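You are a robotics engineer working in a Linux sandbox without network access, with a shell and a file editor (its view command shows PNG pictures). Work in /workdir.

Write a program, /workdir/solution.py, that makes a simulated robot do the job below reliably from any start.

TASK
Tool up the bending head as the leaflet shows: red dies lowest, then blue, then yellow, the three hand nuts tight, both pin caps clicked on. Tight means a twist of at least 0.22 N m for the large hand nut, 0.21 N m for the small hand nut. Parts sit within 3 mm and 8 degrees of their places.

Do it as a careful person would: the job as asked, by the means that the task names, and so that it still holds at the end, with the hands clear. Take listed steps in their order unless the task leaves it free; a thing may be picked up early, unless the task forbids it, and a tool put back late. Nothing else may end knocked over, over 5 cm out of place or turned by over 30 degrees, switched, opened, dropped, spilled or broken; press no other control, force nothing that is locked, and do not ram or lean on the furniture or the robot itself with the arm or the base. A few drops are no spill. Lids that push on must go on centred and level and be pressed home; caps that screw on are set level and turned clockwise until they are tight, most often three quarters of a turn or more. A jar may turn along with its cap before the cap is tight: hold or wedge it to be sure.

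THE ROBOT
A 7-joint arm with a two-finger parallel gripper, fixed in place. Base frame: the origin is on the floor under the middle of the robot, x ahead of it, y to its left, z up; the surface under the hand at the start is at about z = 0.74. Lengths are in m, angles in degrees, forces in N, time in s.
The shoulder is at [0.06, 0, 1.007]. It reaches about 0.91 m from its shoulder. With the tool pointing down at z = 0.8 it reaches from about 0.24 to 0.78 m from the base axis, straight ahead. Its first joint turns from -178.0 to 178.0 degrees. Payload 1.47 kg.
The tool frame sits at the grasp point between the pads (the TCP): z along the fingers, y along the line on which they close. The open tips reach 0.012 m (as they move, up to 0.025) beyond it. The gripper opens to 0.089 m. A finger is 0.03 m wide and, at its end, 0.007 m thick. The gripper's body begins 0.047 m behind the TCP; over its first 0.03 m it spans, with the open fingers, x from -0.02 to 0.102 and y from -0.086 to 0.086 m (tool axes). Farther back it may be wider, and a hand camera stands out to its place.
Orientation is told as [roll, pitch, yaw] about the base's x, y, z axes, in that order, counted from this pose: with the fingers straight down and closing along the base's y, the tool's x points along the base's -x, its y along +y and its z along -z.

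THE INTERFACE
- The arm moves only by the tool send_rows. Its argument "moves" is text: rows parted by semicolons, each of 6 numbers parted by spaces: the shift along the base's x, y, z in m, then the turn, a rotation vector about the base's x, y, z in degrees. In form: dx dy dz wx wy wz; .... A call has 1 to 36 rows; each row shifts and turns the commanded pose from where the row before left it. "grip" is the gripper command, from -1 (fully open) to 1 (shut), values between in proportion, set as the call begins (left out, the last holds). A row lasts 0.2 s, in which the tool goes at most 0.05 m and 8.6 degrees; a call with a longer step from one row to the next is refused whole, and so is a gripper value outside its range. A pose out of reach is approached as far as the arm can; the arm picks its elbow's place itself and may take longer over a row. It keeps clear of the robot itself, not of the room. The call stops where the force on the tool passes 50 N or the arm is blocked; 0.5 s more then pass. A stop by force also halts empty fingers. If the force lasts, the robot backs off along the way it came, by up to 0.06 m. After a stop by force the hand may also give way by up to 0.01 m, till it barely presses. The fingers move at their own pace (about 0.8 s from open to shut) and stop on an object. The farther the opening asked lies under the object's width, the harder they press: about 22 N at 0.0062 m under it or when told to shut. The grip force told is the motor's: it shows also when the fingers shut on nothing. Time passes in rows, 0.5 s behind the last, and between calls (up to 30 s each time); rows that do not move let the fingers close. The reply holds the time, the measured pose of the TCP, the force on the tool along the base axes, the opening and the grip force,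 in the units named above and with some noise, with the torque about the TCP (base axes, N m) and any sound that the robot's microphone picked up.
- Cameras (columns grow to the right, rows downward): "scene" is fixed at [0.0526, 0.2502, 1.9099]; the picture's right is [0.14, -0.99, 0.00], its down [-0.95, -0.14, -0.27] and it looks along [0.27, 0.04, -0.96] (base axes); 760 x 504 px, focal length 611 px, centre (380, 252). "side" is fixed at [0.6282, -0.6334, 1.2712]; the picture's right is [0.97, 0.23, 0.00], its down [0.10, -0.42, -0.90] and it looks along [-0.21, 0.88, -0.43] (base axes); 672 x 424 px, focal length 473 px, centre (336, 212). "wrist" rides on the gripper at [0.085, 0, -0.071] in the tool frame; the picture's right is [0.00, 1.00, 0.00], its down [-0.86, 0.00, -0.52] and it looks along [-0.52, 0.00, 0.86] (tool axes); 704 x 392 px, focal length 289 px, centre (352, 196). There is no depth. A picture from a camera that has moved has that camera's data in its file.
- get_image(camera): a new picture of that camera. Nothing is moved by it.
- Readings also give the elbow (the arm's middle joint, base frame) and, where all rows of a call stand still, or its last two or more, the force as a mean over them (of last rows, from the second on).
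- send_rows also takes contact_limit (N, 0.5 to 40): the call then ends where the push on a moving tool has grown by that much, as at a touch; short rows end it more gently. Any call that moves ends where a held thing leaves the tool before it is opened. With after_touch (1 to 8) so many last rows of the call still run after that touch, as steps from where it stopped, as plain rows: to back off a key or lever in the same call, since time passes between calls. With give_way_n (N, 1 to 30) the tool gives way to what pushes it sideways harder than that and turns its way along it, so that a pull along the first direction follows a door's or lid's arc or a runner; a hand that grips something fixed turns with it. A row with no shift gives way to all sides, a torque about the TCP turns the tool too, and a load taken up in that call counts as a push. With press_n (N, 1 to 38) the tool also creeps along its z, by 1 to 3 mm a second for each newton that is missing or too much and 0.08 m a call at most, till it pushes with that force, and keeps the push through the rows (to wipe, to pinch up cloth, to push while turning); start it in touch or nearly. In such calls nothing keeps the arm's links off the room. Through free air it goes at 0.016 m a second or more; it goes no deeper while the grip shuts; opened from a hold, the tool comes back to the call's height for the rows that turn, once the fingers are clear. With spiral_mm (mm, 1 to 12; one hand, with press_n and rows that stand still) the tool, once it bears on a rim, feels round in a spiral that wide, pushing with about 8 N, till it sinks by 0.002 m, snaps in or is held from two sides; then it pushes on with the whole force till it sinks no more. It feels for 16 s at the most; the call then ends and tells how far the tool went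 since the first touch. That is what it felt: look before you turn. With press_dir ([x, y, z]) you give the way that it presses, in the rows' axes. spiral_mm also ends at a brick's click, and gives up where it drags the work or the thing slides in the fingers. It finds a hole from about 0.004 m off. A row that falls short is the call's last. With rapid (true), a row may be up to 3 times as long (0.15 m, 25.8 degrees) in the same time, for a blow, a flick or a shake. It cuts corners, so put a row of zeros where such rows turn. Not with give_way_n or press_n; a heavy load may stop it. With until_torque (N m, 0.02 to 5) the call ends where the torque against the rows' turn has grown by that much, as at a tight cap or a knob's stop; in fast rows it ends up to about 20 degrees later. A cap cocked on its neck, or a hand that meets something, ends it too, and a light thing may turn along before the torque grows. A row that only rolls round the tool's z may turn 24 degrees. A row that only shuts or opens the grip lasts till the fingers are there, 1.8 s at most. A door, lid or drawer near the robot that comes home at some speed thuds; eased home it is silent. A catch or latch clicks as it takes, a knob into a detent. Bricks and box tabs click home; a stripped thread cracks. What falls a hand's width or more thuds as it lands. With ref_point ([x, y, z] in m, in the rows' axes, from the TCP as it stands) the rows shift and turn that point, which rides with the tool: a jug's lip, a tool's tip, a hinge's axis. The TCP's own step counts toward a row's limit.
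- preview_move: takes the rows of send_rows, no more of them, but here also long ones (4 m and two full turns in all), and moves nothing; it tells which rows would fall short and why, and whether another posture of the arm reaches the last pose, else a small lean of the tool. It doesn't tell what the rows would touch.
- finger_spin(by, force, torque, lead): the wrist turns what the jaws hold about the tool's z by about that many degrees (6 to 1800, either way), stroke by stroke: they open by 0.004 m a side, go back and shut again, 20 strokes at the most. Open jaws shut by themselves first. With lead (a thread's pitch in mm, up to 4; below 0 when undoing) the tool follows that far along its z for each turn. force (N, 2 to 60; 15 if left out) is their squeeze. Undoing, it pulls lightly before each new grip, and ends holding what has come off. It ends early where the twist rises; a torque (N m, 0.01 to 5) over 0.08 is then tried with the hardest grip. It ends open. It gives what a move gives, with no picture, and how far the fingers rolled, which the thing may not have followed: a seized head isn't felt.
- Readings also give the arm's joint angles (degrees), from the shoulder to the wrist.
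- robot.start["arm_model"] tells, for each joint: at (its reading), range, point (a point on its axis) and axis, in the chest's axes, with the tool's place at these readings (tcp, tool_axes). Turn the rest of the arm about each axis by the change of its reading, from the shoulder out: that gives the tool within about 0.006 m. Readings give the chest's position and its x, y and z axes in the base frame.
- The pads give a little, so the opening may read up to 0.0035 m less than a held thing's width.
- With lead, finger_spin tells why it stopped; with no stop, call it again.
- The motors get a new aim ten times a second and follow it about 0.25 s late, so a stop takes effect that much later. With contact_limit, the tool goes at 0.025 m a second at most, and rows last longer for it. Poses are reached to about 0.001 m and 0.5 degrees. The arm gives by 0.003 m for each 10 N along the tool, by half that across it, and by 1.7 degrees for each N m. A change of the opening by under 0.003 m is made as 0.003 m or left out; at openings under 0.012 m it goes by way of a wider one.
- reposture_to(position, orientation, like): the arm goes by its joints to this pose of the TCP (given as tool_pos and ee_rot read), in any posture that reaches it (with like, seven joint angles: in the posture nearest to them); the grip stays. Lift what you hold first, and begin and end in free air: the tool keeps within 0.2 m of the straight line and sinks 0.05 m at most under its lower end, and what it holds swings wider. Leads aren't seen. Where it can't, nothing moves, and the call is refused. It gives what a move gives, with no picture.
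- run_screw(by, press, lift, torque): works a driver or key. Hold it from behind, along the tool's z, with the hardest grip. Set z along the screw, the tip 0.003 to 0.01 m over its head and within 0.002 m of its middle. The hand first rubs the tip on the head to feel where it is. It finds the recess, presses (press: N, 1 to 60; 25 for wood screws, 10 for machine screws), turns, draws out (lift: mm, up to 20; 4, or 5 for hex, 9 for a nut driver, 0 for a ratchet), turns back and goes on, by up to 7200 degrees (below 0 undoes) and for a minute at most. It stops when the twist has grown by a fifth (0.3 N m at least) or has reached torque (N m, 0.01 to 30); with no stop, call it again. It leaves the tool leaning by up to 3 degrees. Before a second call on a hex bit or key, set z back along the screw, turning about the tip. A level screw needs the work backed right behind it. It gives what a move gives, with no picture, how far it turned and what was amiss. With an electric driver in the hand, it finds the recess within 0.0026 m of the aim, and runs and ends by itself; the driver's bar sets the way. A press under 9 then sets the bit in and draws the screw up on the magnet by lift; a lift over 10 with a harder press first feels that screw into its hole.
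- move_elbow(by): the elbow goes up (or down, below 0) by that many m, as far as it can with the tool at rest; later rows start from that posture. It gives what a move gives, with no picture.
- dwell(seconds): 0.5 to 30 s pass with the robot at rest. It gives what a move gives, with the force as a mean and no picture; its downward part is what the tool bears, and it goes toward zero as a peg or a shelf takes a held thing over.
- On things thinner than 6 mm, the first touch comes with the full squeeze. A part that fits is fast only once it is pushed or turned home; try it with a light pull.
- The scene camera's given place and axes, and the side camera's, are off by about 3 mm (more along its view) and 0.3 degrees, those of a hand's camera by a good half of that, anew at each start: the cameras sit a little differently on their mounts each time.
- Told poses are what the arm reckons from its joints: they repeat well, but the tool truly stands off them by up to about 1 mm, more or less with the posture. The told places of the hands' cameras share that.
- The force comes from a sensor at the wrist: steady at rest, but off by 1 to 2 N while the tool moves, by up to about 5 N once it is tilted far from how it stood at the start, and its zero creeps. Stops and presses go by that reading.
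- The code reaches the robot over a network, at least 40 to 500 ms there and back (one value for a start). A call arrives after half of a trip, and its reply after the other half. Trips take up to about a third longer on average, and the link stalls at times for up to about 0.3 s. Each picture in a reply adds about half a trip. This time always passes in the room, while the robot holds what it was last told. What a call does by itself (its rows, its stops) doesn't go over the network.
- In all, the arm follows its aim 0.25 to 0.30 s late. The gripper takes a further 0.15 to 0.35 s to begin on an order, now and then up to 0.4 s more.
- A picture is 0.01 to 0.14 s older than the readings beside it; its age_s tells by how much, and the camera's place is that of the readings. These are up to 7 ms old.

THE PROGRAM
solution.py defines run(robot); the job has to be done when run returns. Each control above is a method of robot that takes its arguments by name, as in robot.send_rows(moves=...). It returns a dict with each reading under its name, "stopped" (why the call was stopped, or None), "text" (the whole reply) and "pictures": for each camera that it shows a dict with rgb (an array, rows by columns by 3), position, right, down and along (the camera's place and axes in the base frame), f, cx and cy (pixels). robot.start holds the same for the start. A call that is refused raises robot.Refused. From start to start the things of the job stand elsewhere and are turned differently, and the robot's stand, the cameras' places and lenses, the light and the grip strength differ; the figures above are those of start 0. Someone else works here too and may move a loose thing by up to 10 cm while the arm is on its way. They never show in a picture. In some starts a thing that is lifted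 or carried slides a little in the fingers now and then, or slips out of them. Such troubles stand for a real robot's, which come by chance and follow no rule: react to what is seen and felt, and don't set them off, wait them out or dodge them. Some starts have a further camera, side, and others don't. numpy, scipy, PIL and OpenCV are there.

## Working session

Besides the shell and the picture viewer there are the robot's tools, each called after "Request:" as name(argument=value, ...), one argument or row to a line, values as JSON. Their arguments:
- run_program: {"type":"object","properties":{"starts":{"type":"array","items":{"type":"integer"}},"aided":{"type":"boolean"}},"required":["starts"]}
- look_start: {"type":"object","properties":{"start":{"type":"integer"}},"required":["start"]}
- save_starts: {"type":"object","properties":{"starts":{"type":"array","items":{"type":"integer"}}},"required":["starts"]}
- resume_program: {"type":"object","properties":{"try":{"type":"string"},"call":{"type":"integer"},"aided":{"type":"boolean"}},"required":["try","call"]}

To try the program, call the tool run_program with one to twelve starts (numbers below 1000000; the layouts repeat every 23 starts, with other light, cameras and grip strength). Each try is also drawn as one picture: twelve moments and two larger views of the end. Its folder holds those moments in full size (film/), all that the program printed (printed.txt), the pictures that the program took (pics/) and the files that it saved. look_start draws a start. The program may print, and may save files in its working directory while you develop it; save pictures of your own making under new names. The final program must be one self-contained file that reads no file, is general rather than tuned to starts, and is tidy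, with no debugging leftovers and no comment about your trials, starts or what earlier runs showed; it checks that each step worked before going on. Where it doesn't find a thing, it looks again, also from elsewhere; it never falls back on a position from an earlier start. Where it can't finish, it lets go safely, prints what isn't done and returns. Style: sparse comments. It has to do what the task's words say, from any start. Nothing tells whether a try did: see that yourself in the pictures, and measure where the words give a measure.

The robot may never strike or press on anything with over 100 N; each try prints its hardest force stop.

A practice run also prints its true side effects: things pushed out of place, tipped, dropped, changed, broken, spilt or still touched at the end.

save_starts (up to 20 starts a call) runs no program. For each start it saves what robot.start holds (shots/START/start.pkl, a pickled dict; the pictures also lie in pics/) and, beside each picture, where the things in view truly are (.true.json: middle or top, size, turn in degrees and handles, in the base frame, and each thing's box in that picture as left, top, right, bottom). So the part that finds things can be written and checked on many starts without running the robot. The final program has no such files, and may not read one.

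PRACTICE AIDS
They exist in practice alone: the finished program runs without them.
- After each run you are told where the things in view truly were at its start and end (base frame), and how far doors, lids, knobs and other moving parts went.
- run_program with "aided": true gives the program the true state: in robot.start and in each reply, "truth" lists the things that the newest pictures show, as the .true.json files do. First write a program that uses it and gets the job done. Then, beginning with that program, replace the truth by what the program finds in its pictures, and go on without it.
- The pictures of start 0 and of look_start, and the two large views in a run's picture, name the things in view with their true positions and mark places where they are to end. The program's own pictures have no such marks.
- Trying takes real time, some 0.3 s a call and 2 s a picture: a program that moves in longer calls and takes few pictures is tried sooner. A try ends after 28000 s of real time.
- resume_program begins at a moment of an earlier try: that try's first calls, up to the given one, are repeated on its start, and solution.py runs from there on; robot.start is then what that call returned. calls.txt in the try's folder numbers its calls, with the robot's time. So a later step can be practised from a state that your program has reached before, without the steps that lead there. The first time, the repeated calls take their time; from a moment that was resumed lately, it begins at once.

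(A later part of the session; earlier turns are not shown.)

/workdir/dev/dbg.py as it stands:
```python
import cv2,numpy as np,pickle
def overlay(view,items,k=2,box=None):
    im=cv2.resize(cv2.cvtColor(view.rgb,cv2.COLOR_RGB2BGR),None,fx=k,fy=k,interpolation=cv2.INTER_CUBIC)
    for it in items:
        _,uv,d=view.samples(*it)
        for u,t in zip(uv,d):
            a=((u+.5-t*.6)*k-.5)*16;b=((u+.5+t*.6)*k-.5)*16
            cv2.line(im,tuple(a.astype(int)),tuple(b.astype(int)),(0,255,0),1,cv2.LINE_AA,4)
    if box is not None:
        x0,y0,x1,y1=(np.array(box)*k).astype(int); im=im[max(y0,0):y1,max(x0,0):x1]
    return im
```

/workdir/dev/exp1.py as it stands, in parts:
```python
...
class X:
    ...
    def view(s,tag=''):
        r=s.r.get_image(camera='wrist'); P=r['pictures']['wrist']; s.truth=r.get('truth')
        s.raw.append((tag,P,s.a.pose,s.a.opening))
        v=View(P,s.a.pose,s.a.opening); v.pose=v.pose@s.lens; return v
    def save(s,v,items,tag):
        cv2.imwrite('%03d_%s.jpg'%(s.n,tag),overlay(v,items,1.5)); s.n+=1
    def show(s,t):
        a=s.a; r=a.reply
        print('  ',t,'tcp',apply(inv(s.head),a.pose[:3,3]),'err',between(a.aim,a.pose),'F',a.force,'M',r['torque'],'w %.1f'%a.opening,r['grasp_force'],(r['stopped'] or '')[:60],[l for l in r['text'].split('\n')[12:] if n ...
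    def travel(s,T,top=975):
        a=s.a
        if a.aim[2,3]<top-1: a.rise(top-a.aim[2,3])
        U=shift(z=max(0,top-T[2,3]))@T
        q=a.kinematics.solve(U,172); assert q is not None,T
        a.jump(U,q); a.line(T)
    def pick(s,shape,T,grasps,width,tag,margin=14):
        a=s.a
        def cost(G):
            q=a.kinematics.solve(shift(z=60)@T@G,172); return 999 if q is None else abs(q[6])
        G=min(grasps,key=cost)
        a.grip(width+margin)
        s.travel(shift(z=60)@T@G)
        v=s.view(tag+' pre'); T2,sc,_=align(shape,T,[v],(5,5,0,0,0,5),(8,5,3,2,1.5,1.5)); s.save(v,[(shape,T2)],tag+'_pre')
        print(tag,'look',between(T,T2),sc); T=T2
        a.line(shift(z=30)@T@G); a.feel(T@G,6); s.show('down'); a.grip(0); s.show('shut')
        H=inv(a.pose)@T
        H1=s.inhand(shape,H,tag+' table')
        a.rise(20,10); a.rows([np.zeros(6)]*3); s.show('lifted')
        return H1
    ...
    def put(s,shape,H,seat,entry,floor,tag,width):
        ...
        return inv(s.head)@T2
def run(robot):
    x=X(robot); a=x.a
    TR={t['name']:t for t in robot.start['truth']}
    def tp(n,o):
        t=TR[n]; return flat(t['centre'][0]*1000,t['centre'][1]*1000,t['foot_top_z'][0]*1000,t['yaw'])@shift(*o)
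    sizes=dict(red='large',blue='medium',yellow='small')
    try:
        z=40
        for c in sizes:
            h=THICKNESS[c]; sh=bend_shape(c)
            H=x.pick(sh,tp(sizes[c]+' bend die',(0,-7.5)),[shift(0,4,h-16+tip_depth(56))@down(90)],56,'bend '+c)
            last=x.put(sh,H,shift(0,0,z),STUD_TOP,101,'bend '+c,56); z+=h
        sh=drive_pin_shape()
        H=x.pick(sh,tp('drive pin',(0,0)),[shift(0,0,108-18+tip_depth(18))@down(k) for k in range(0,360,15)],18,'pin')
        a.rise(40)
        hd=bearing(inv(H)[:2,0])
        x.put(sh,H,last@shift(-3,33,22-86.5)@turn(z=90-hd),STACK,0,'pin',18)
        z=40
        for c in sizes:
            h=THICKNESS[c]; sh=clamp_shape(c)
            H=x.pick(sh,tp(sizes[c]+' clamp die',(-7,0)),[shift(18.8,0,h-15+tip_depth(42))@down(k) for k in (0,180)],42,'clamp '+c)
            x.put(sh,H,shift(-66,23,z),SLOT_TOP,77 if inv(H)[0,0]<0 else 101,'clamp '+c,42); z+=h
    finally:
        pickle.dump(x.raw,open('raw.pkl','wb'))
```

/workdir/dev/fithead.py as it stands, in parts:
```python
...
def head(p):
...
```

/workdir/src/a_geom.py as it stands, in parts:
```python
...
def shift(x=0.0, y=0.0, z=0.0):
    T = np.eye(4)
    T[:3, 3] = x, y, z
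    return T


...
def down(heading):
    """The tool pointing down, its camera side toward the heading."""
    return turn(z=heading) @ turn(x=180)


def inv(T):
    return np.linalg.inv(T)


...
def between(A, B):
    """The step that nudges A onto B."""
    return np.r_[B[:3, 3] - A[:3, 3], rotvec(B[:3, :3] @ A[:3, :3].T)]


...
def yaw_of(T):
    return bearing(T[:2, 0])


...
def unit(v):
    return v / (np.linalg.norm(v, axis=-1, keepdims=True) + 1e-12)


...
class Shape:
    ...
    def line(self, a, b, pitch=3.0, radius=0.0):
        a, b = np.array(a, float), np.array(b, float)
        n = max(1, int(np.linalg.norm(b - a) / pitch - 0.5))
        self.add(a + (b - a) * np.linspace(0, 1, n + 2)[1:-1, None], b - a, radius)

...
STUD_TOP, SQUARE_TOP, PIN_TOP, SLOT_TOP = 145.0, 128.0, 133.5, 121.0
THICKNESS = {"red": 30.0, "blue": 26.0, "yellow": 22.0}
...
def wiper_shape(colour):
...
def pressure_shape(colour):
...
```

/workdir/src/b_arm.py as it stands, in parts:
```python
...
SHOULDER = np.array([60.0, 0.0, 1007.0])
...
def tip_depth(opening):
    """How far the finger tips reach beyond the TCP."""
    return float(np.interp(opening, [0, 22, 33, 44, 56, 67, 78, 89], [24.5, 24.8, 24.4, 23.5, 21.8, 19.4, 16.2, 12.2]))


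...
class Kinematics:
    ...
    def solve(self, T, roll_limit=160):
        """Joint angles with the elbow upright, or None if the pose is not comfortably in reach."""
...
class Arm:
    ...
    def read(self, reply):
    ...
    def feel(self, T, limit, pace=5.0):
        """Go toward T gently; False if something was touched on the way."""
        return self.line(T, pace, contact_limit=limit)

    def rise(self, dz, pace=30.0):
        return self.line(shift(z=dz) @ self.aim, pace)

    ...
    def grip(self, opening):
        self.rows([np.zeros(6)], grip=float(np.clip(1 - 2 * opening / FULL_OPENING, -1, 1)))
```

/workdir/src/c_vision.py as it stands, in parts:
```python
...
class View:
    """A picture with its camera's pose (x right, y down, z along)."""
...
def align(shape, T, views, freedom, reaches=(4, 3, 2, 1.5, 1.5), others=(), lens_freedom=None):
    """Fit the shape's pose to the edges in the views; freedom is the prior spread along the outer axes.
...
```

View /workdir/tmp/a.png

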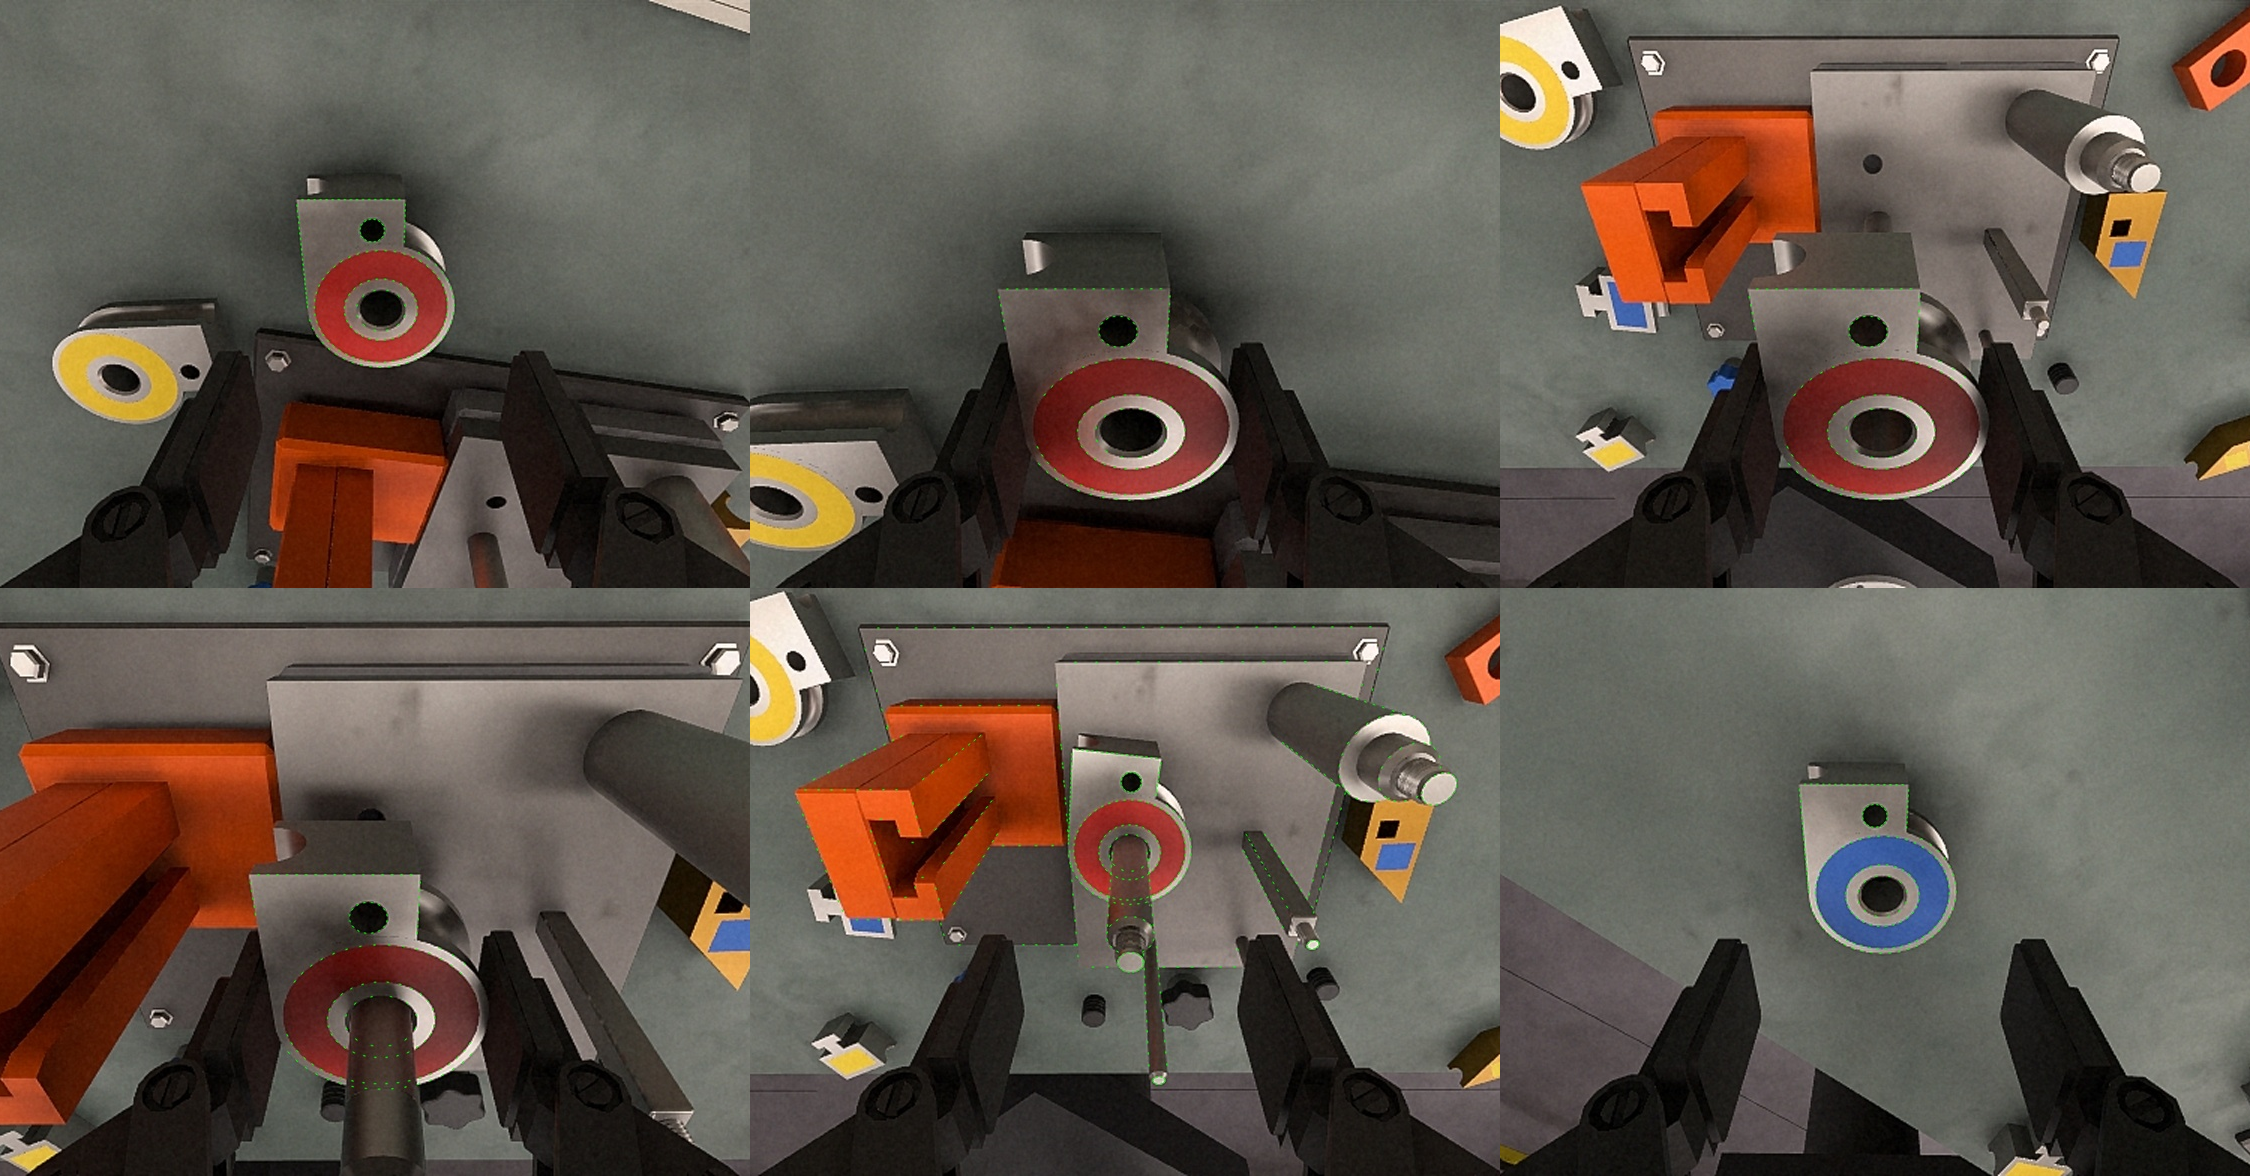

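```bash
cd /workdir; python3 -c "
import solution as s,pickle,numpy as np
np.set_printoptions(precision=2,suppress=True,linewidth=200)
for tag,P,T,w in pickle.load(open('runs/006_start0/raw.pkl','rb')):
    v=s.View(P); print(tag,s.between(s.LENS,s.inv(T)@v.pose),P['age_s'])
"; cat runs/006_start0/pics/00[4-9]_wrist.json | head -c 600
python3 - <<'EOF'
import re
s=open('/workdir/dev/exp1.py').read()
s=s.replace("""P=r['pictures']['wrist']; s.truth=r.get('truth')
""","""P=r['pictures']['wrist']; s.truth=r.get('truth')
        if 'tool_pos' in r: s.a.read(r)
        elif s.n==0: print('get_image keys',list(r))
""")
s=s.replace("""        if a.aim[2,3]<top-1: a.rise(top-a.aim[2,3])
        U=shift(z=max(0,top-T[2,3]))@T
        q=a.kinematics.solve(U,172); assert q is not None,T
""","""        def over(T):
            U=shift(z=max(0,top-T[2,3]))@T
            for k in range(20):
                q=a.kinematics.solve(U,172)
                if q is not None: return U,q
                U=shift(*(-8*unit(U[:2,3]-SHOULDER[:2])))@U
            raise Exception('no ik')
        if a.aim[2,3]<top-1: a.line(over(a.aim)[0])
        U,q=over(T)
""")
s=s.replace("shift(z=60)@T@G,172","shift(z=40)@T@G,172").replace("s.travel(shift(z=60)@T@G)","s.travel(shift(z=40)@T@G)").replace("a.line(shift(z=30)@T@G)","a.line(shift(z=25)@T@G)")
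s=s.replace("""def run(robot):""","""    def square(s,shape,seat,z):
        a=s.a; goal=s.head@seat
        a.grip(54)
        T=goal@shift(-10,45,z-14+tip_depth(36))@down(90)
        s.travel(shift(z=80)@T); a.feel(T,6); s.show('tab'); a.grip(0); s.show('tab shut'); a.grip(46); a.feel(shift(0,0,30)@T,6)
        v=s.view('tab'); T2,sc,_=align(shape,goal,[v],(2,2,2,0,0,4),(8,5,3,2,1.5,1.5),[(s.hs,s.head)]); s.save(v,[(shape,T2)],'tab')
        print('   SQUARED',between(seat,inv(s.head)@T2),sc)
def run(robot):""")
s=s.replace("""101,'bend '+c,56); z+=h""","""101,'bend '+c,56)
            if abs(yaw_of(last))>0.7: x.square(sh,shift(0,0,z),h)
            z+=h""")
s=s.replace("""    finally:""","""        z=40
        for c in sizes:
            h=THICKNESS[c]; sh=wiper_shape(c)
            H=x.pick(sh,tp(sizes[c]+' wiper die',(14.5,5)),[shift(0,-5,h-15+tip_depth(32))@down(k) for k in (0,180)],32,'wiper '+c)
            x.put(sh,H,shift(64,-7,z),SQUARE_TOP,84 if inv(H)[0,0]>0 else 101,'wiper '+c,32); z+=h
        z=40
        for c in sizes:
            h=THICKNESS[c]; sh=pressure_shape(c)
            H=x.pick(sh,tp(sizes[c]+' pressure die',(0,-5)),[shift(0,5,h-15+tip_depth(32))@down(k) for k in (0,180)],32,'pressure '+c)
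            x.put(sh,H,shift(40,-75,z),PIN_TOP,94,'pressure '+c,32); z+=h
    finally:""")
open('/workdir/dev/exp1.py','w').write(s)
EOF
cat src/a_geom.py src/b_arm.py src/c_vision.py dev/exp1.py > solution.py
```

```text
bend red pre [-0.27 -0.77  0.89  0.02 -0.19  0.12] 0.043
bend red table [ 0.16 -0.67  0.15 -0.01 -0.1   0.18] 0.035
bend red hover [-0.38 -0.59  0.63  0.02 -0.18  0.16] 0.037
bend red low [-0.15 -0.52  0.29  0.02 -0.11  0.16] 0.023
bend red seated [-0.01 -0.52  0.59  0.04 -0.09  0.16] 0.035
bend blue pre [ 0.03 -0.67  0.5   0.06 -0.06  0.1 ] 0.048
bend blue table [ 0.31 -0.56  0.2   0.03 -0.05  0.06] 0.02
bend blue hover [-0.18 -0.29 -0.1  -0.   -0.12  0.11] 0.05
bend blue low [-0.52 -0.64  0.45 -0.01 -0.07  0.13] 0.039
bend blue seated [-0.04 -0.43  0.3   0.01 -0.11  0.11] 0.038
bend yellow pre [-0.65  1.43  1.75 -0.19 -0.01  0.14] 0.05
bend yellow table [-0.68 -0.14  0.15 -0.03 -0.08  0.07] 0.044
bend yellow hover [-0.05 -0.88  0.2   0.07 -0.15  0.08] 0.037
bend yellow low [-0.04 -0.86  0.2  -0.01 -0.12  0.06] 0.048
bend yellow seated [-0.04 -0.83  0.4   0.   -0.06  0.1 ] 0.042
{"position": [0.5098, 0.5727, 0.9075], "right": [0.8189, -0.5739, 0.0013], "down": [-0.4921, -0.7009, 0.5163], "along": [-0.2954, -0.4235, -0.8564], "f": 288.6, "cx": 352.0, "cy": 196.0, "age_s": 0.043}
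```

Request:
run_program(
  starts=[0],
  aided=true,
)

```text
start 0: the program ran to its end; ended at 439 s after 300 calls; force stops 0; side effects: none; picture: runs/007_start0/film.png
truly, at the start (base frame, m): large bend die middle [0.464, 0.505, 0.755], turned -35.0 degrees; medium bend die middle [0.013, 0.585, 0.753], turned 1.0 degrees; small bend die middle [0.346, 0.527, 0.751], turned -122.0 degrees; large clamp die middle [0.282, 0.664, 0.755], turned 48.0 degrees; medium clamp die middle [0.26, 0.432, 0.753], turned -52.0 degrees; small clamp die middle [0.12, 0.369, 0.751], turned -108.0 degrees; large wiper die middle [0.602, -0.074, 0.755], turned -85.0 degrees; medium wiper die middle [0.514, 0.233, 0.753], turned 47.0 degrees; small wiper die middle [0.487, -0.014, 0.751], turned -15.0 degrees; large pressure die middle [0.608, 0.095, 0.755], turned 20.0 degrees; medium pressure die middle [0.73, 0.168, 0.753], turned -155.0 degrees; small pressure die middle [0.736, 0.007, 0.751], turned -55.0 degrees; drive pin middle [0.165, 0.68, 0.799], turned 61.0 degrees; tie bar middle [0.651, 0.277, 0.748], turned -4.0 degrees; small hand nut middle [0.249, 0.339, 0.754], turned -64.0 degrees; large hand nut middle [0.189, 0.283, 0.754], turned -129.0 degrees
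truly, at the end (base frame, m): large bend die middle [0.43, 0.359, 0.795], turned -45.0 degrees; medium bend die middle [0.05, 0.516, 0.753], turned -61.0 degrees; small bend die middle [0.43, 0.359, 0.821], turned -45.0 degrees; large clamp die middle [0.314, 0.615, 0.755], turned 34.0 degrees; medium clamp die middle [0.415, 0.41, 0.803], turned -33.0 degrees; small clamp die middle [0.399, 0.411, 0.837], turned -45.0 degrees; large wiper die middle [0.451, 0.31, 0.795], turned -45.0 degrees; medium wiper die middle [0.451, 0.31, 0.823], turned -45.0 degrees; small wiper die middle [0.451, 0.31, 0.847], turned -45.0 degrees; large pressure die middle [0.403, 0.276, 0.795], turned -45.0 degrees; medium pressure die middle [0.403, 0.276, 0.823], turned -45.0 degrees; small pressure die middle [0.403, 0.276, 0.847], turned -45.0 degrees; drive pin middle [0.446, 0.379, 0.822], turned 35.0 degrees; tie bar middle [0.651, 0.277, 0.748], turned -4.0 degrees; small hand nut middle [0.249, 0.339, 0.754], turned -64.0 degrees; large hand nut middle [0.189, 0.283, 0.754], turned -129.0 degrees
0.54  0.01  0.22  0.03] F [-0.6 -0.3  0.4] M [0.07, -0.07, -0.01] w 32.0 21.9  []
   pressure blue table in hand [ 0.24  0.1  -0.2  -0.28  0.1   0.05] 1.00
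   lifted tcp [348.25  84.93  54.6 ] err [-0.14 -0.85 -0.94  0.01  0.22  0.03] F [ 0.  -0.5 -0.5] M [0.07, 0.01, -0.02] w 32.0 22.2  []
   pressure blue hover in hand [ 0.84  0.43  0.14 -0.08  0.06 -0.04] 0.95
   seated tcp [ 41.26 -69.83 104.82]
   above tcp [ 41.82 -69.63 170.2 ] err [ 0.54 -0.26 -1.12  0.15  0.07  0.04] F [-0.2 -0.3 -0.3] M [0.04, -0.03, -0.02] w 31.5 22.2  []
   in True tcp [ 41.26 -69.21 104.8 ] err [0.44 0.44 1.48 0.22 0.   0.04] F [-1.1 -1.5  6.1] M [0.07, 0.09, -0.03] w 31.5 21.6  []
   part at [ 0.44  0.57 -0.03  0.22  0.    0.04]
   pressure blue low in hand [-0.1  -0.1  -0.3   0.03 -0.35 -0.11] 0.70
   open tcp [ 41.26 -69.35 104.8 ] err [0.34 0.34 1.48 0.15 0.07 0.04] F [-0.1 -0.2  0.4] M [0.02, -0.02, -0.01] w 39.3 0.0  []
   out tcp [ 41.4  -69.63 174.1 ] err [ 0.24  0.04 -0.9   0.15  0.07  0.04] F [0.3 0.1 0.2] M [-0.03, 0.04, -0.02] w 39.3 0.0  []
   SEATED [ 0.1   0.65 -0.1   0.    0.    0.08] 0.9915966386554622
pressure yellow look [-0.38 -0.05  0.    0.    0.   -0.34] 1.0
   down tcp [466.01 -23.71  31.4 ] err [ 0.36  0.08 -0.14 -0.08 -0.06 -0.16] F [ 0.  -0.2  0.1] M [0.03, 0.0, -0.02] w 46.0 0.1  []
   shut tcp [466.01 -23.85  31.4 ] err [ 0.26 -0.02 -0.14 -0.08 -0.06 -0.16] F [-0.2 -0.2  0.1] M [0.03, 0.0, -0.02] w 32.0 22.7  []
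   pressure yellow table in hand [ 0.15 -0.07 -0.05  0.08  0.08  0.12] 1.00
   lifted tcp [465.87 -23.85  51.1 ] err [ 0.16  0.08 -0.44 -0.08 -0.06 -0.16] F [ 0.2 -0.3 -0.5] M [0.03, 0.04, -0.01] w 32.0 21.6  []
   pressure yellow hover in hand [-0.34  0.25 -0.07  0.23 -0.06  0.06] 1.00
   seated tcp [ 40.35 -69.45 127.15]
   above tcp [ 40.27 -69.21 167.5 ] err [ 0.11  0.23 -0.15 -0.   -0.02  0.07] F [ 0.   0.  -0.2] M [-0.01, 0.01, -0.02] w 32.0 22.4  []
   in True tcp [ 40.48 -69.14 127.3 ] err [ 0.31  0.13  1.65  0.14 -0.02 -0.03] F [-1.3 -0.8  2.6] M [-0.01, -0.02, -0.03] w 31.5 21.5  []
   part at [ 0.32  0.21  0.14  0.14 -0.02 -0.03]
   pressure yellow low in hand [ 0.18 -0.25 -0.2   0.04  0.03 -0.09] 0.84
   open tcp [ 40.69 -69.64 125.4 ] err [ 0.11 -0.37 -0.25  0.14 -0.02 -0.03] F [ 0.3 -0.5  0.1] M [0.06, 0.04, -0.02] w 38.7 0.1  []
   out tcp [ 40.97 -69.64 174.5 ] err [ 0.31 -0.57 -0.5   0.07 -0.09 -0.03] F [-0.3 -0.2  0. ] M [0.03, -0.04, -0.02] w 38.7 0.1  []
   SEATED [ 0.23  0.49  0.18  0.    0.   -0.02] 0.9836065573770492
```

```bash
cd /workdir; grep -v -E "down tcp|open tcp|above tcp|seated tcp|out tcp.*\[\]|table in" runs/007_start0/printed.txt | cut -c1-175 | sed 's/  */ /g'
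```

```text
get_image keys ['stopped', 'text', 'taken', 'truth', 'pictures']
bend red look [-0.82 -0.37 0. 0. 0. 0.24] 0.9944444444444445
 shut tcp [-78.07 131.07 36.2 ] err [ 0.34 -0.17 0.3 -0.03 -0.22 -0.14] F [-0.2 -0.4 0.7] M [-0.01, 0.09, 0.03] w 55.5 21.8 []
 lifted tcp [-78.21 130.93 55.5 ] err [ 0.14 -0.17 -0.4 -0.11 -0.16 -0.14] F [-0.4 0.1 -5.3] M [-0.06, -0.06, -0.01] w 55.5 22.4 []
 bend red hover in hand [ 0.17 -0.13 -0.21 0.09 0.12 -0.05] 0.99
 in True tcp [ 0.62 3.91 99.5 ] err [ 0.22 -0.06 -1.5 0.06 0.06 0.01] F [ 0.1 -0.2 -5.1] M [-0.01, 0.01, 0.0] w 55.5 21.7 []
 part at [ 0.19 -0.02 23.68 0.06 0.06 0.01]
 bend red low in hand [-0.34 -0.23 0.15 -0. -0.04 0.04] 0.85
 SEATED [ 0.12 -0.4 0.11 0. 0. -5.44] 0.9875
 tab tcp [-9.48 45.47 86.7 ] err [ 0.7 -0.03 -0. 0. 0. -0.01] F [ 0.5 -0.9 0. ] M [0.05, 0.04, 0.02] w 54.5 0.0 stopped in row 16: the force on the tool changed by
 tab shut tcp [-9.62 45.61 87.9 ] err [ 0.7 0.17 1.2 -0. -0.28 0.09] F [2.4 0.5 1.8] M [-0.06, -0.14, 0.06] w 36.0 22.3 []
 SQUARED [-0.44 0.18 0.36 0. 0. -0.16] 1.0
bend blue look [ 0.01 -0.45 0. 0. 0. -0.31] 1.0
 shut tcp [-450.58 -130.02 31.4 ] err [ 0.51 0.05 -0.5 -0.1 -0. -0.19] F [ 0.2 -1.4 0.9] M [0.05, 0.03, -0.01] w 55.5 22.6 []
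 lifted tcp [-450.51 -130.23 51. ] err [ 0.41 -0.15 -0.9 -0.2 -0. -0.19] F [ 0. -0.4 -5.2] M [0.02, -0.02, -0.01] w 55.5 21.9 []
 bend blue hover in hand [-0.15 0.71 -0.3 0.05 0.06 0.33] 0.16
 in False tcp [ -0.3 4.26 169. ] err [ 0.05 0.36 -0. 0.12 -0.11 0.08] F [-0.4 -0.6 0.8] M [0.03, 0.0, 0.0] w 0.0 18.2 stopped in row 6: the force on the tool chang
 part at [ 0.11 0.43 68.06 0.12 -0.11 0.08]
 bend blue low in hand [ 0.21 0.31 0.03 0.05 -0.38 0.4 ] 0.09
 SEATED [ 0.8 -0.87 -0.72 0. 0. -3.3 ] 0.2919254658385093
 tab tcp [ -9.98 45.26 105.7 ] err [ 0.2 0.17 -0.45 -0.07 -0.07 -0.11] F [-0.1 -0.2 0.3] M [0.03, -0.01, 0.0] w 53.5 0.1 []
 tab shut tcp [-10.05 45.19 105.9 ] err [ 0.1 0.17 -0.25 -0.07 -0.07 -0.11] F [ 0. -0.4 0.2] M [0.06, 0.0, 0.01] w 0.0 16.9 []
 SQUARED [ 2.82 -0.19 -0.79 0. 0. 0.01] 0.375
bend yellow look [-1.28 0.35 0. 0. 0. -0.27] 1.0
 shut tcp [-182.4 65.64 28. ] err [-0.25 0.11 0.1 -0.14 -0.03 -0.13] F [-0.9 -1.8 1.5] M [0.09, -0.01, 0.0] w 55.5 21.7 []
 lifted tcp [-181.98 65.35 47.6 ] err [-0.15 -0.39 -0.3 -0.22 0.02 -0.13] F [ 0. -0.4 -4.4] M [0.06, 0.04, 0.0] w 55.5 22.3 []
 bend yellow hover in hand [ 0.51 -1.06 -0.67 0.2 -0.13 0.04] 0.99
 in True tcp [ 0.77 3.2 120.3 ] err [ 0.21 -0.11 -1.36 -0.09 -0.04 0.13] F [-0.5 -0.2 -4.8] M [0.01, -0.05, 0.0] w 55.5 22.1 []
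 part at [ 0.24 -0.16 -2.86 -0.09 -0.04 0.13]
 bend yellow low in hand [-0.3 -0.01 0.39 -0.03 0.1 -0.06] 0.92
 SEATED [0.74 0.18 0.09 0. 0. 2.14] 0.2261904761904762
 tab tcp [ -9.84 44.98 128.2 ] err [ 0.1 -0.13 0.05 -0.07 0.07 0.09] F [0.1 0. 0.4] M [0.0, 0.02, 0.0] w 54.5 0.2 []
 tab shut tcp [ -9.91 44.62 127.7 ] err [-0.2 -0.33 -0.45 0. 0. 0.09] F [-0.1 -0.2 0.3] M [0.03, -0.01, 0.0] w 0.0 17.9 []
 SQUARED [ 1.47 -0.68 -1.86 0. 0. -2.61] 0.40875912408759124
pin look [-1.02 -0.02 0. 0. 0. 0.13] 0.75
 shut tcp [-415.01 45.76 119.4 ] err [-0.78 0.02 -0.45 -0.05 -0.19 -0.13] F [-0.1 0. 0.4] M [0.0, -0.01, 0.0] w 18.0 22.2 []
 lifted tcp [-414.8 46.11 140. ] err [-0.38 0.12 0.15 -0.05 -0.19 -0.13] F [-0.3 -0.1 -0.3] M [0.01, -0.04, 0.0] w 18.0 22.1 []
 pin hover in hand [ 0.05 -0.36 -0.32 0.15 0.15 -0. ] 0.88
 in True tcp [ -2.89 33.25 144.9 ] err [ 0.37 0.16 0.99 0.04 -0.03 0.15] F [-0.1 0. -0.1] M [-0.02, -0.04, 0.0] w 18.0 21.9 []
 part at [ 0.42 0.23 -0.51 0.04 -0.03 0.15]
 pin low in hand [ 0.01 -0.09 0.2 0.07 -0.02 0. ] 0.52
 SEATED [ 0.4 0.42 -2.46 0. 0. 0.16] 0.6790123456790124
clamp red look [ 0.63 0.06 0. 0. 0. -0.11] 0.023622047244094488
 shut tcp [-319.9 130.97 43.8 ] err [ 0.14 -0. -0.5 -0.07 -0.07 0.11] F [-0.7 -0.2 0.1] M [0.02, -0.09, 0.0] w 0.0 18.1 []
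 lifted tcp [-319.83 130.9 64.2 ] err [ 0.14 -0.1 -0.1 -0.07 -0.07 0.11] F [-0.2 0. 0.1] M [0.0, -0.03, -0.01] w 0.0 18.3 []
 clamp red hover in hand [-0.2 0.47 3.32 0.65 -1.84 0.28] 0.37
 in True tcp [-48.2 23.63 102. ] err [ 0.23 -0.23 1. 0.2 0.11 0.09] F [-0.3 -0.3 0. ] M [0.04, -0.05, -0.01] w 0.0 17.9 []
 part at [ 0.12 -0.08 14.37 0.2 0.11 0.09]
 clamp red low in hand [ 0.66 1.41 0.09 1.05 -1.26 0.43] 0.43
 SEATED [-0.51 0.14 0.44 0. 0. 0.7 ] 0.3274336283185841
clamp blue look [-0.24 0.68 0. 0. 0. 0.35] 1.0
 shut tcp [-159.72 -61.47 35.6 ] err [ 0.38 0.05 0.84 0.14 -0.02 -0.15] F [-0.1 0.1 0.1] M [-0.02, -0.03, 0.01] w 42.0 22.1 []
 lifted tcp [-160. -61.89 55.1 ] err [-0.12 -0.05 0.34 0.06 -0.08 -0.15] F [-0.1 -0.2 -2.8] M [0.0, -0.03, -0.01] w 42.0 22.0 []
 clamp blue hover in hand [-0.45 0.34 0.36 0.06 -0.23 0.01] 1.00
 in False tcp [-47.35 23.21 155.4 ] err [ 0.11 -0.01 -0. 0.01 -0.01 -0.13] F [-0.1 -0.2 -2.1] M [-0.01, -0.03, 0.0] w 42.0 21.8 stopped in row 5: the force on the tool c
 part at [ 0.14 0.02 49.6 0.01 -0.01 -0.13]
 clamp blue low in hand [-0.04 0.08 0.13 0.04 0.61 0. ] 1.00
 SEATED [ 0.01 0.37 0.96 0. 0. -0.15] 0.6712328767123288
clamp yellow look [-0.54 -0.1 0. 0. 0. 0.26] 1.0
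 shut tcp [-220.22 -215.07 31.2 ] err [ 0.11 0.25 0.44 0.1 -0.03 0.04] F [ 0.2 -0.2 0.5] M [0.01, 0.02, 0.0] w 42.0 21.7 []
 lifted tcp [-220.07 -215.92 51.2 ] err [-0.39 -0.45 0.44 0. 0. 0.04] F [-0.5 -0.2 -2.4] M [0.01, -0.07, -0.01] w 42.0 21.6 []
 clamp yellow hover in hand [ 0.06 0.57 0.84 -0.35 -0.64 -0.07] 1.00
 in True tcp [-46.71 23. 126.4 ] err [-0.1 -0.08 0.41 -0.23 -0.02 0.08] F [-0.2 -0.2 -2.3] M [0.01, -0.04, -0.01] w 42.0 21.5 []
 part at [-0.11 -0.22 -1.15 -0.23 -0.02 0.08]
 clamp yellow low in hand [-0.79 -0.22 0.34 0.39 0.65 0.32] 0.81
 SEATED [ 1.6 1.02 -1.98 0. 0. 0.74] 0.3902439024390244
wiper red look [0.03 0.09 0. 0. 0. 0.02] 1.0
 shut tcp [ 440.32 -185.19 40.2 ] err [ 0.2 -0.44 0.66 -0.18 -0.22 0.08] F [ 0.4 -0.1 0.5] M [0.01, -0.05, -0.03] w 32.0 21.6 []
 lifted tcp [ 440.03 -184.9 59.8 ] err [ 0.2 -0.04 0.26 -0.19 -0.12 0.08] F [ 0.1 0.1 -2.8] M [-0.05, 0.01, -0.01] w 31.5 22.1 []
 wiper red hover in hand [ 0.81 0.26 1.71 -0.56 1.38 0.25] 0.99
 in False tcp [ 64.99 -11.26 93.3 ] err [ 0.51 -0.02 -0. -0.36 0.02 0.17] F [-0.5 -0.3 -1.9] M [0.03, -0.05, 0.04] w 31.5 21.8 stopped in row 29: the force on the tool 
 part at [ 0.49 -0.27 11.57 -0.36 0.02 0.17]
 wiper red low in hand [-0.1 0.23 -0.18 -0.29 -0.02 -0.07] 0.72
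 SEATED [ 0.19 0.19 0.37 0. 0. -0.11] 1.0
wiper blue look [-1.1 -0.27 0. 0. 0. 0.45] 1.0
 shut tcp [148.14 -7.59 36. ] err [ 0.18 0.14 0.46 0.28 0.01 -0.25] F [ 0.4 -0.4 0.3] M [0.05, 0.03, -0.01] w 31.5 21.7 []
 lifted tcp [148.07 -7.52 55.8 ] err [ 0.18 0.24 0.26 0.28 0.01 -0.25] F [-0.1 -0.4 -2.5] M [0.07, -0.02, -0.01] w 31.5 22.3 []
 wiper blue hover in hand [-0.23 0.89 -0.16 0.29 0.37 0.24] 0.99
 in True tcp [ 64.36 -11.05 106.3 ] err [ 0.34 0.4 2.21 -0.03 -0.04 0.05] F [-2.4 -1.5 2.7] M [0.01, -0.06, -0.01] w 31.5 21.9 []
 part at [ 0.37 0.38 0.72 -0.03 -0.04 0.05]
 wiper blue low in hand [ 0.29 0.12 0.12 0.06 -0.07 -0.11] 0.74
 SEATED [0.09 0.46 0.38 0. 0. 0.26] 0.9887640449438202
wiper yellow look [-0.63 -0.21 0. 0. 0. -0.39] 0.9900990099009901
 shut tcp [ 317.46 -208.15 30.9 ] err [ 0.15 -0.05 -0.64 0.19 -0.05 -0.01] F [ 0.1 -0.2 0.7] M [0.09, 0.01, -0.01] w 31.5 21.5 []
 lifted tcp [ 317.03 -208.43 51. ] err [-0.35 0.05 -0.54 0.07 -0.12 -0.01] F [-0.2 -0.3 -2.2] M [0.04, -0.05, -0.01] w 31.5 22.2 []
 wiper yellow hover in hand [0.28 0.79 0.28 0.28 0.19 0.06] 0.99
 in True tcp [ 63.51 -11.19 127.2 ] err [-0.11 0.06 1.79 0.1 -0.11 0.17] F [-1.5 -1.2 2.9] M [0.03, 0.02, 0.0] w 31.5 22.0 []
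 part at [-0.06 0.12 0.3 0.1 -0.11 0.17]
 wiper yellow low in hand [ 0.02 -0.61 -0.17 -0.08 -0.07 0.04] 0.93
 SEATED [-0.05 0.29 0.52 0. 0. 0.25] 0.9696969696969697
pressure red look [-0.87 0.13 0. 0. 0. 0.19] 1.0
 shut tcp [312.97 -53.02 39.6 ] err [ 0.08 -0.43 0.06 -0.07 0.19 -0.19] F [-0.4 -0.4 0.4] M [0.04, -0.07, -0.01] w 32.0 21.8 []
 lifted tcp [312.55 -52.45 59.3 ] err [ 0.18 0.27 -0.24 0.03 0.22 -0.19] F [-0.2 -0.3 -0.6] M [0.04, -0.03, -0.02] w 32.0 21.7 []
 pressure red hover in hand [-0.24 0.99 0.54 -0.26 0.12 0.01] 1.00
 in True tcp [ 39.56 -69.35 94.9 ] err [-0.08 0.3 0.9 -0.03 0.18 0.12] F [-0.2 -0.5 -0.2] M [0.07, -0.03, -0.01] w 32.0 22.0 []
 part at [-0.2 0.26 15.02 -0.03 0.18 0.12]
 pressure red low in hand [ 0.08 -0.23 -0.92 -0.14 -0.17 0.01] 0.67
 SEATED [-0.28 0.17 0.28 0. 0. 0.31] 0.9912280701754386
pressure blue look [-0.08 -0.06 0. 0. 0. 0.27] 1.0
 shut tcp [348.11 85.21 35. ] err [-0.04 -0.55 -0.54 0.01 0.22 0.03] F [-0.6 -0.3 0.4] M [0.07, -0.07, -0.01] w 32.0 21.9 []
 lifted tcp [348.25 84.93 54.6 ] err [-0.14 -0.85 -0.94 0.01 0.22 0.03] F [ 0. -0.5 -0.5] M [0.07, 0.01, -0.02] w 32.0 22.2 []
 pressure blue hover in hand [ 0.84 0.43 0.14 -0.08 0.06 -0.04] 0.95
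 in True tcp [ 41.26 -69.21 104.8 ] err [0.44 0.44 1.48 0.22 0. 0.04] F [-1.1 -1.5 6.1] M [0.07, 0.09, -0.03] w 31.5 21.6 []
 part at [ 0.44 0.57 -0.03 0.22 0. 0.04]
 pressure blue low in hand [-0.1 -0.1 -0.3 0.03 -0.35 -0.11] 0.70
 SEATED [ 0.1 0.65 -0.1 0. 0. 0.08] 0.9915966386554622
pressure yellow look [-0.38 -0.05 0. 0. 0. -0.34] 1.0
 shut tcp [466.01 -23.85 31.4 ] err [ 0.26 -0.02 -0.14 -0.08 -0.06 -0.16] F [-0.2 -0.2 0.1] M [0.03, 0.0, -0.02] w 32.0 22.7 []
 lifted tcp [465.87 -23.85 51.1 ] err [ 0.16 0.08 -0.44 -0.08 -0.06 -0.16] F [ 0.2 -0.3 -0.5] M [0.03, 0.04, -0.01] w 32.0 21.6 []
 pressure yellow hover in hand [-0.34 0.25 -0.07 0.23 -0.06 0.06] 1.00
 in True tcp [ 40.48 -69.14 127.3 ] err [ 0.31 0.13 1.65 0.14 -0.02 -0.03] F [-1.3 -0.8 2.6] M [-0.01, -0.02, -0.03] w 31.5 21.5 []
 part at [ 0.32 0.21 0.14 0.14 -0.02 -0.03]
 pressure yellow low in hand [ 0.18 -0.25 -0.2 0.04 0.03 -0.09] 0.84
 SEATED [ 0.23 0.49 0.18 0. 0. -0.02] 0.9836065573770492
```

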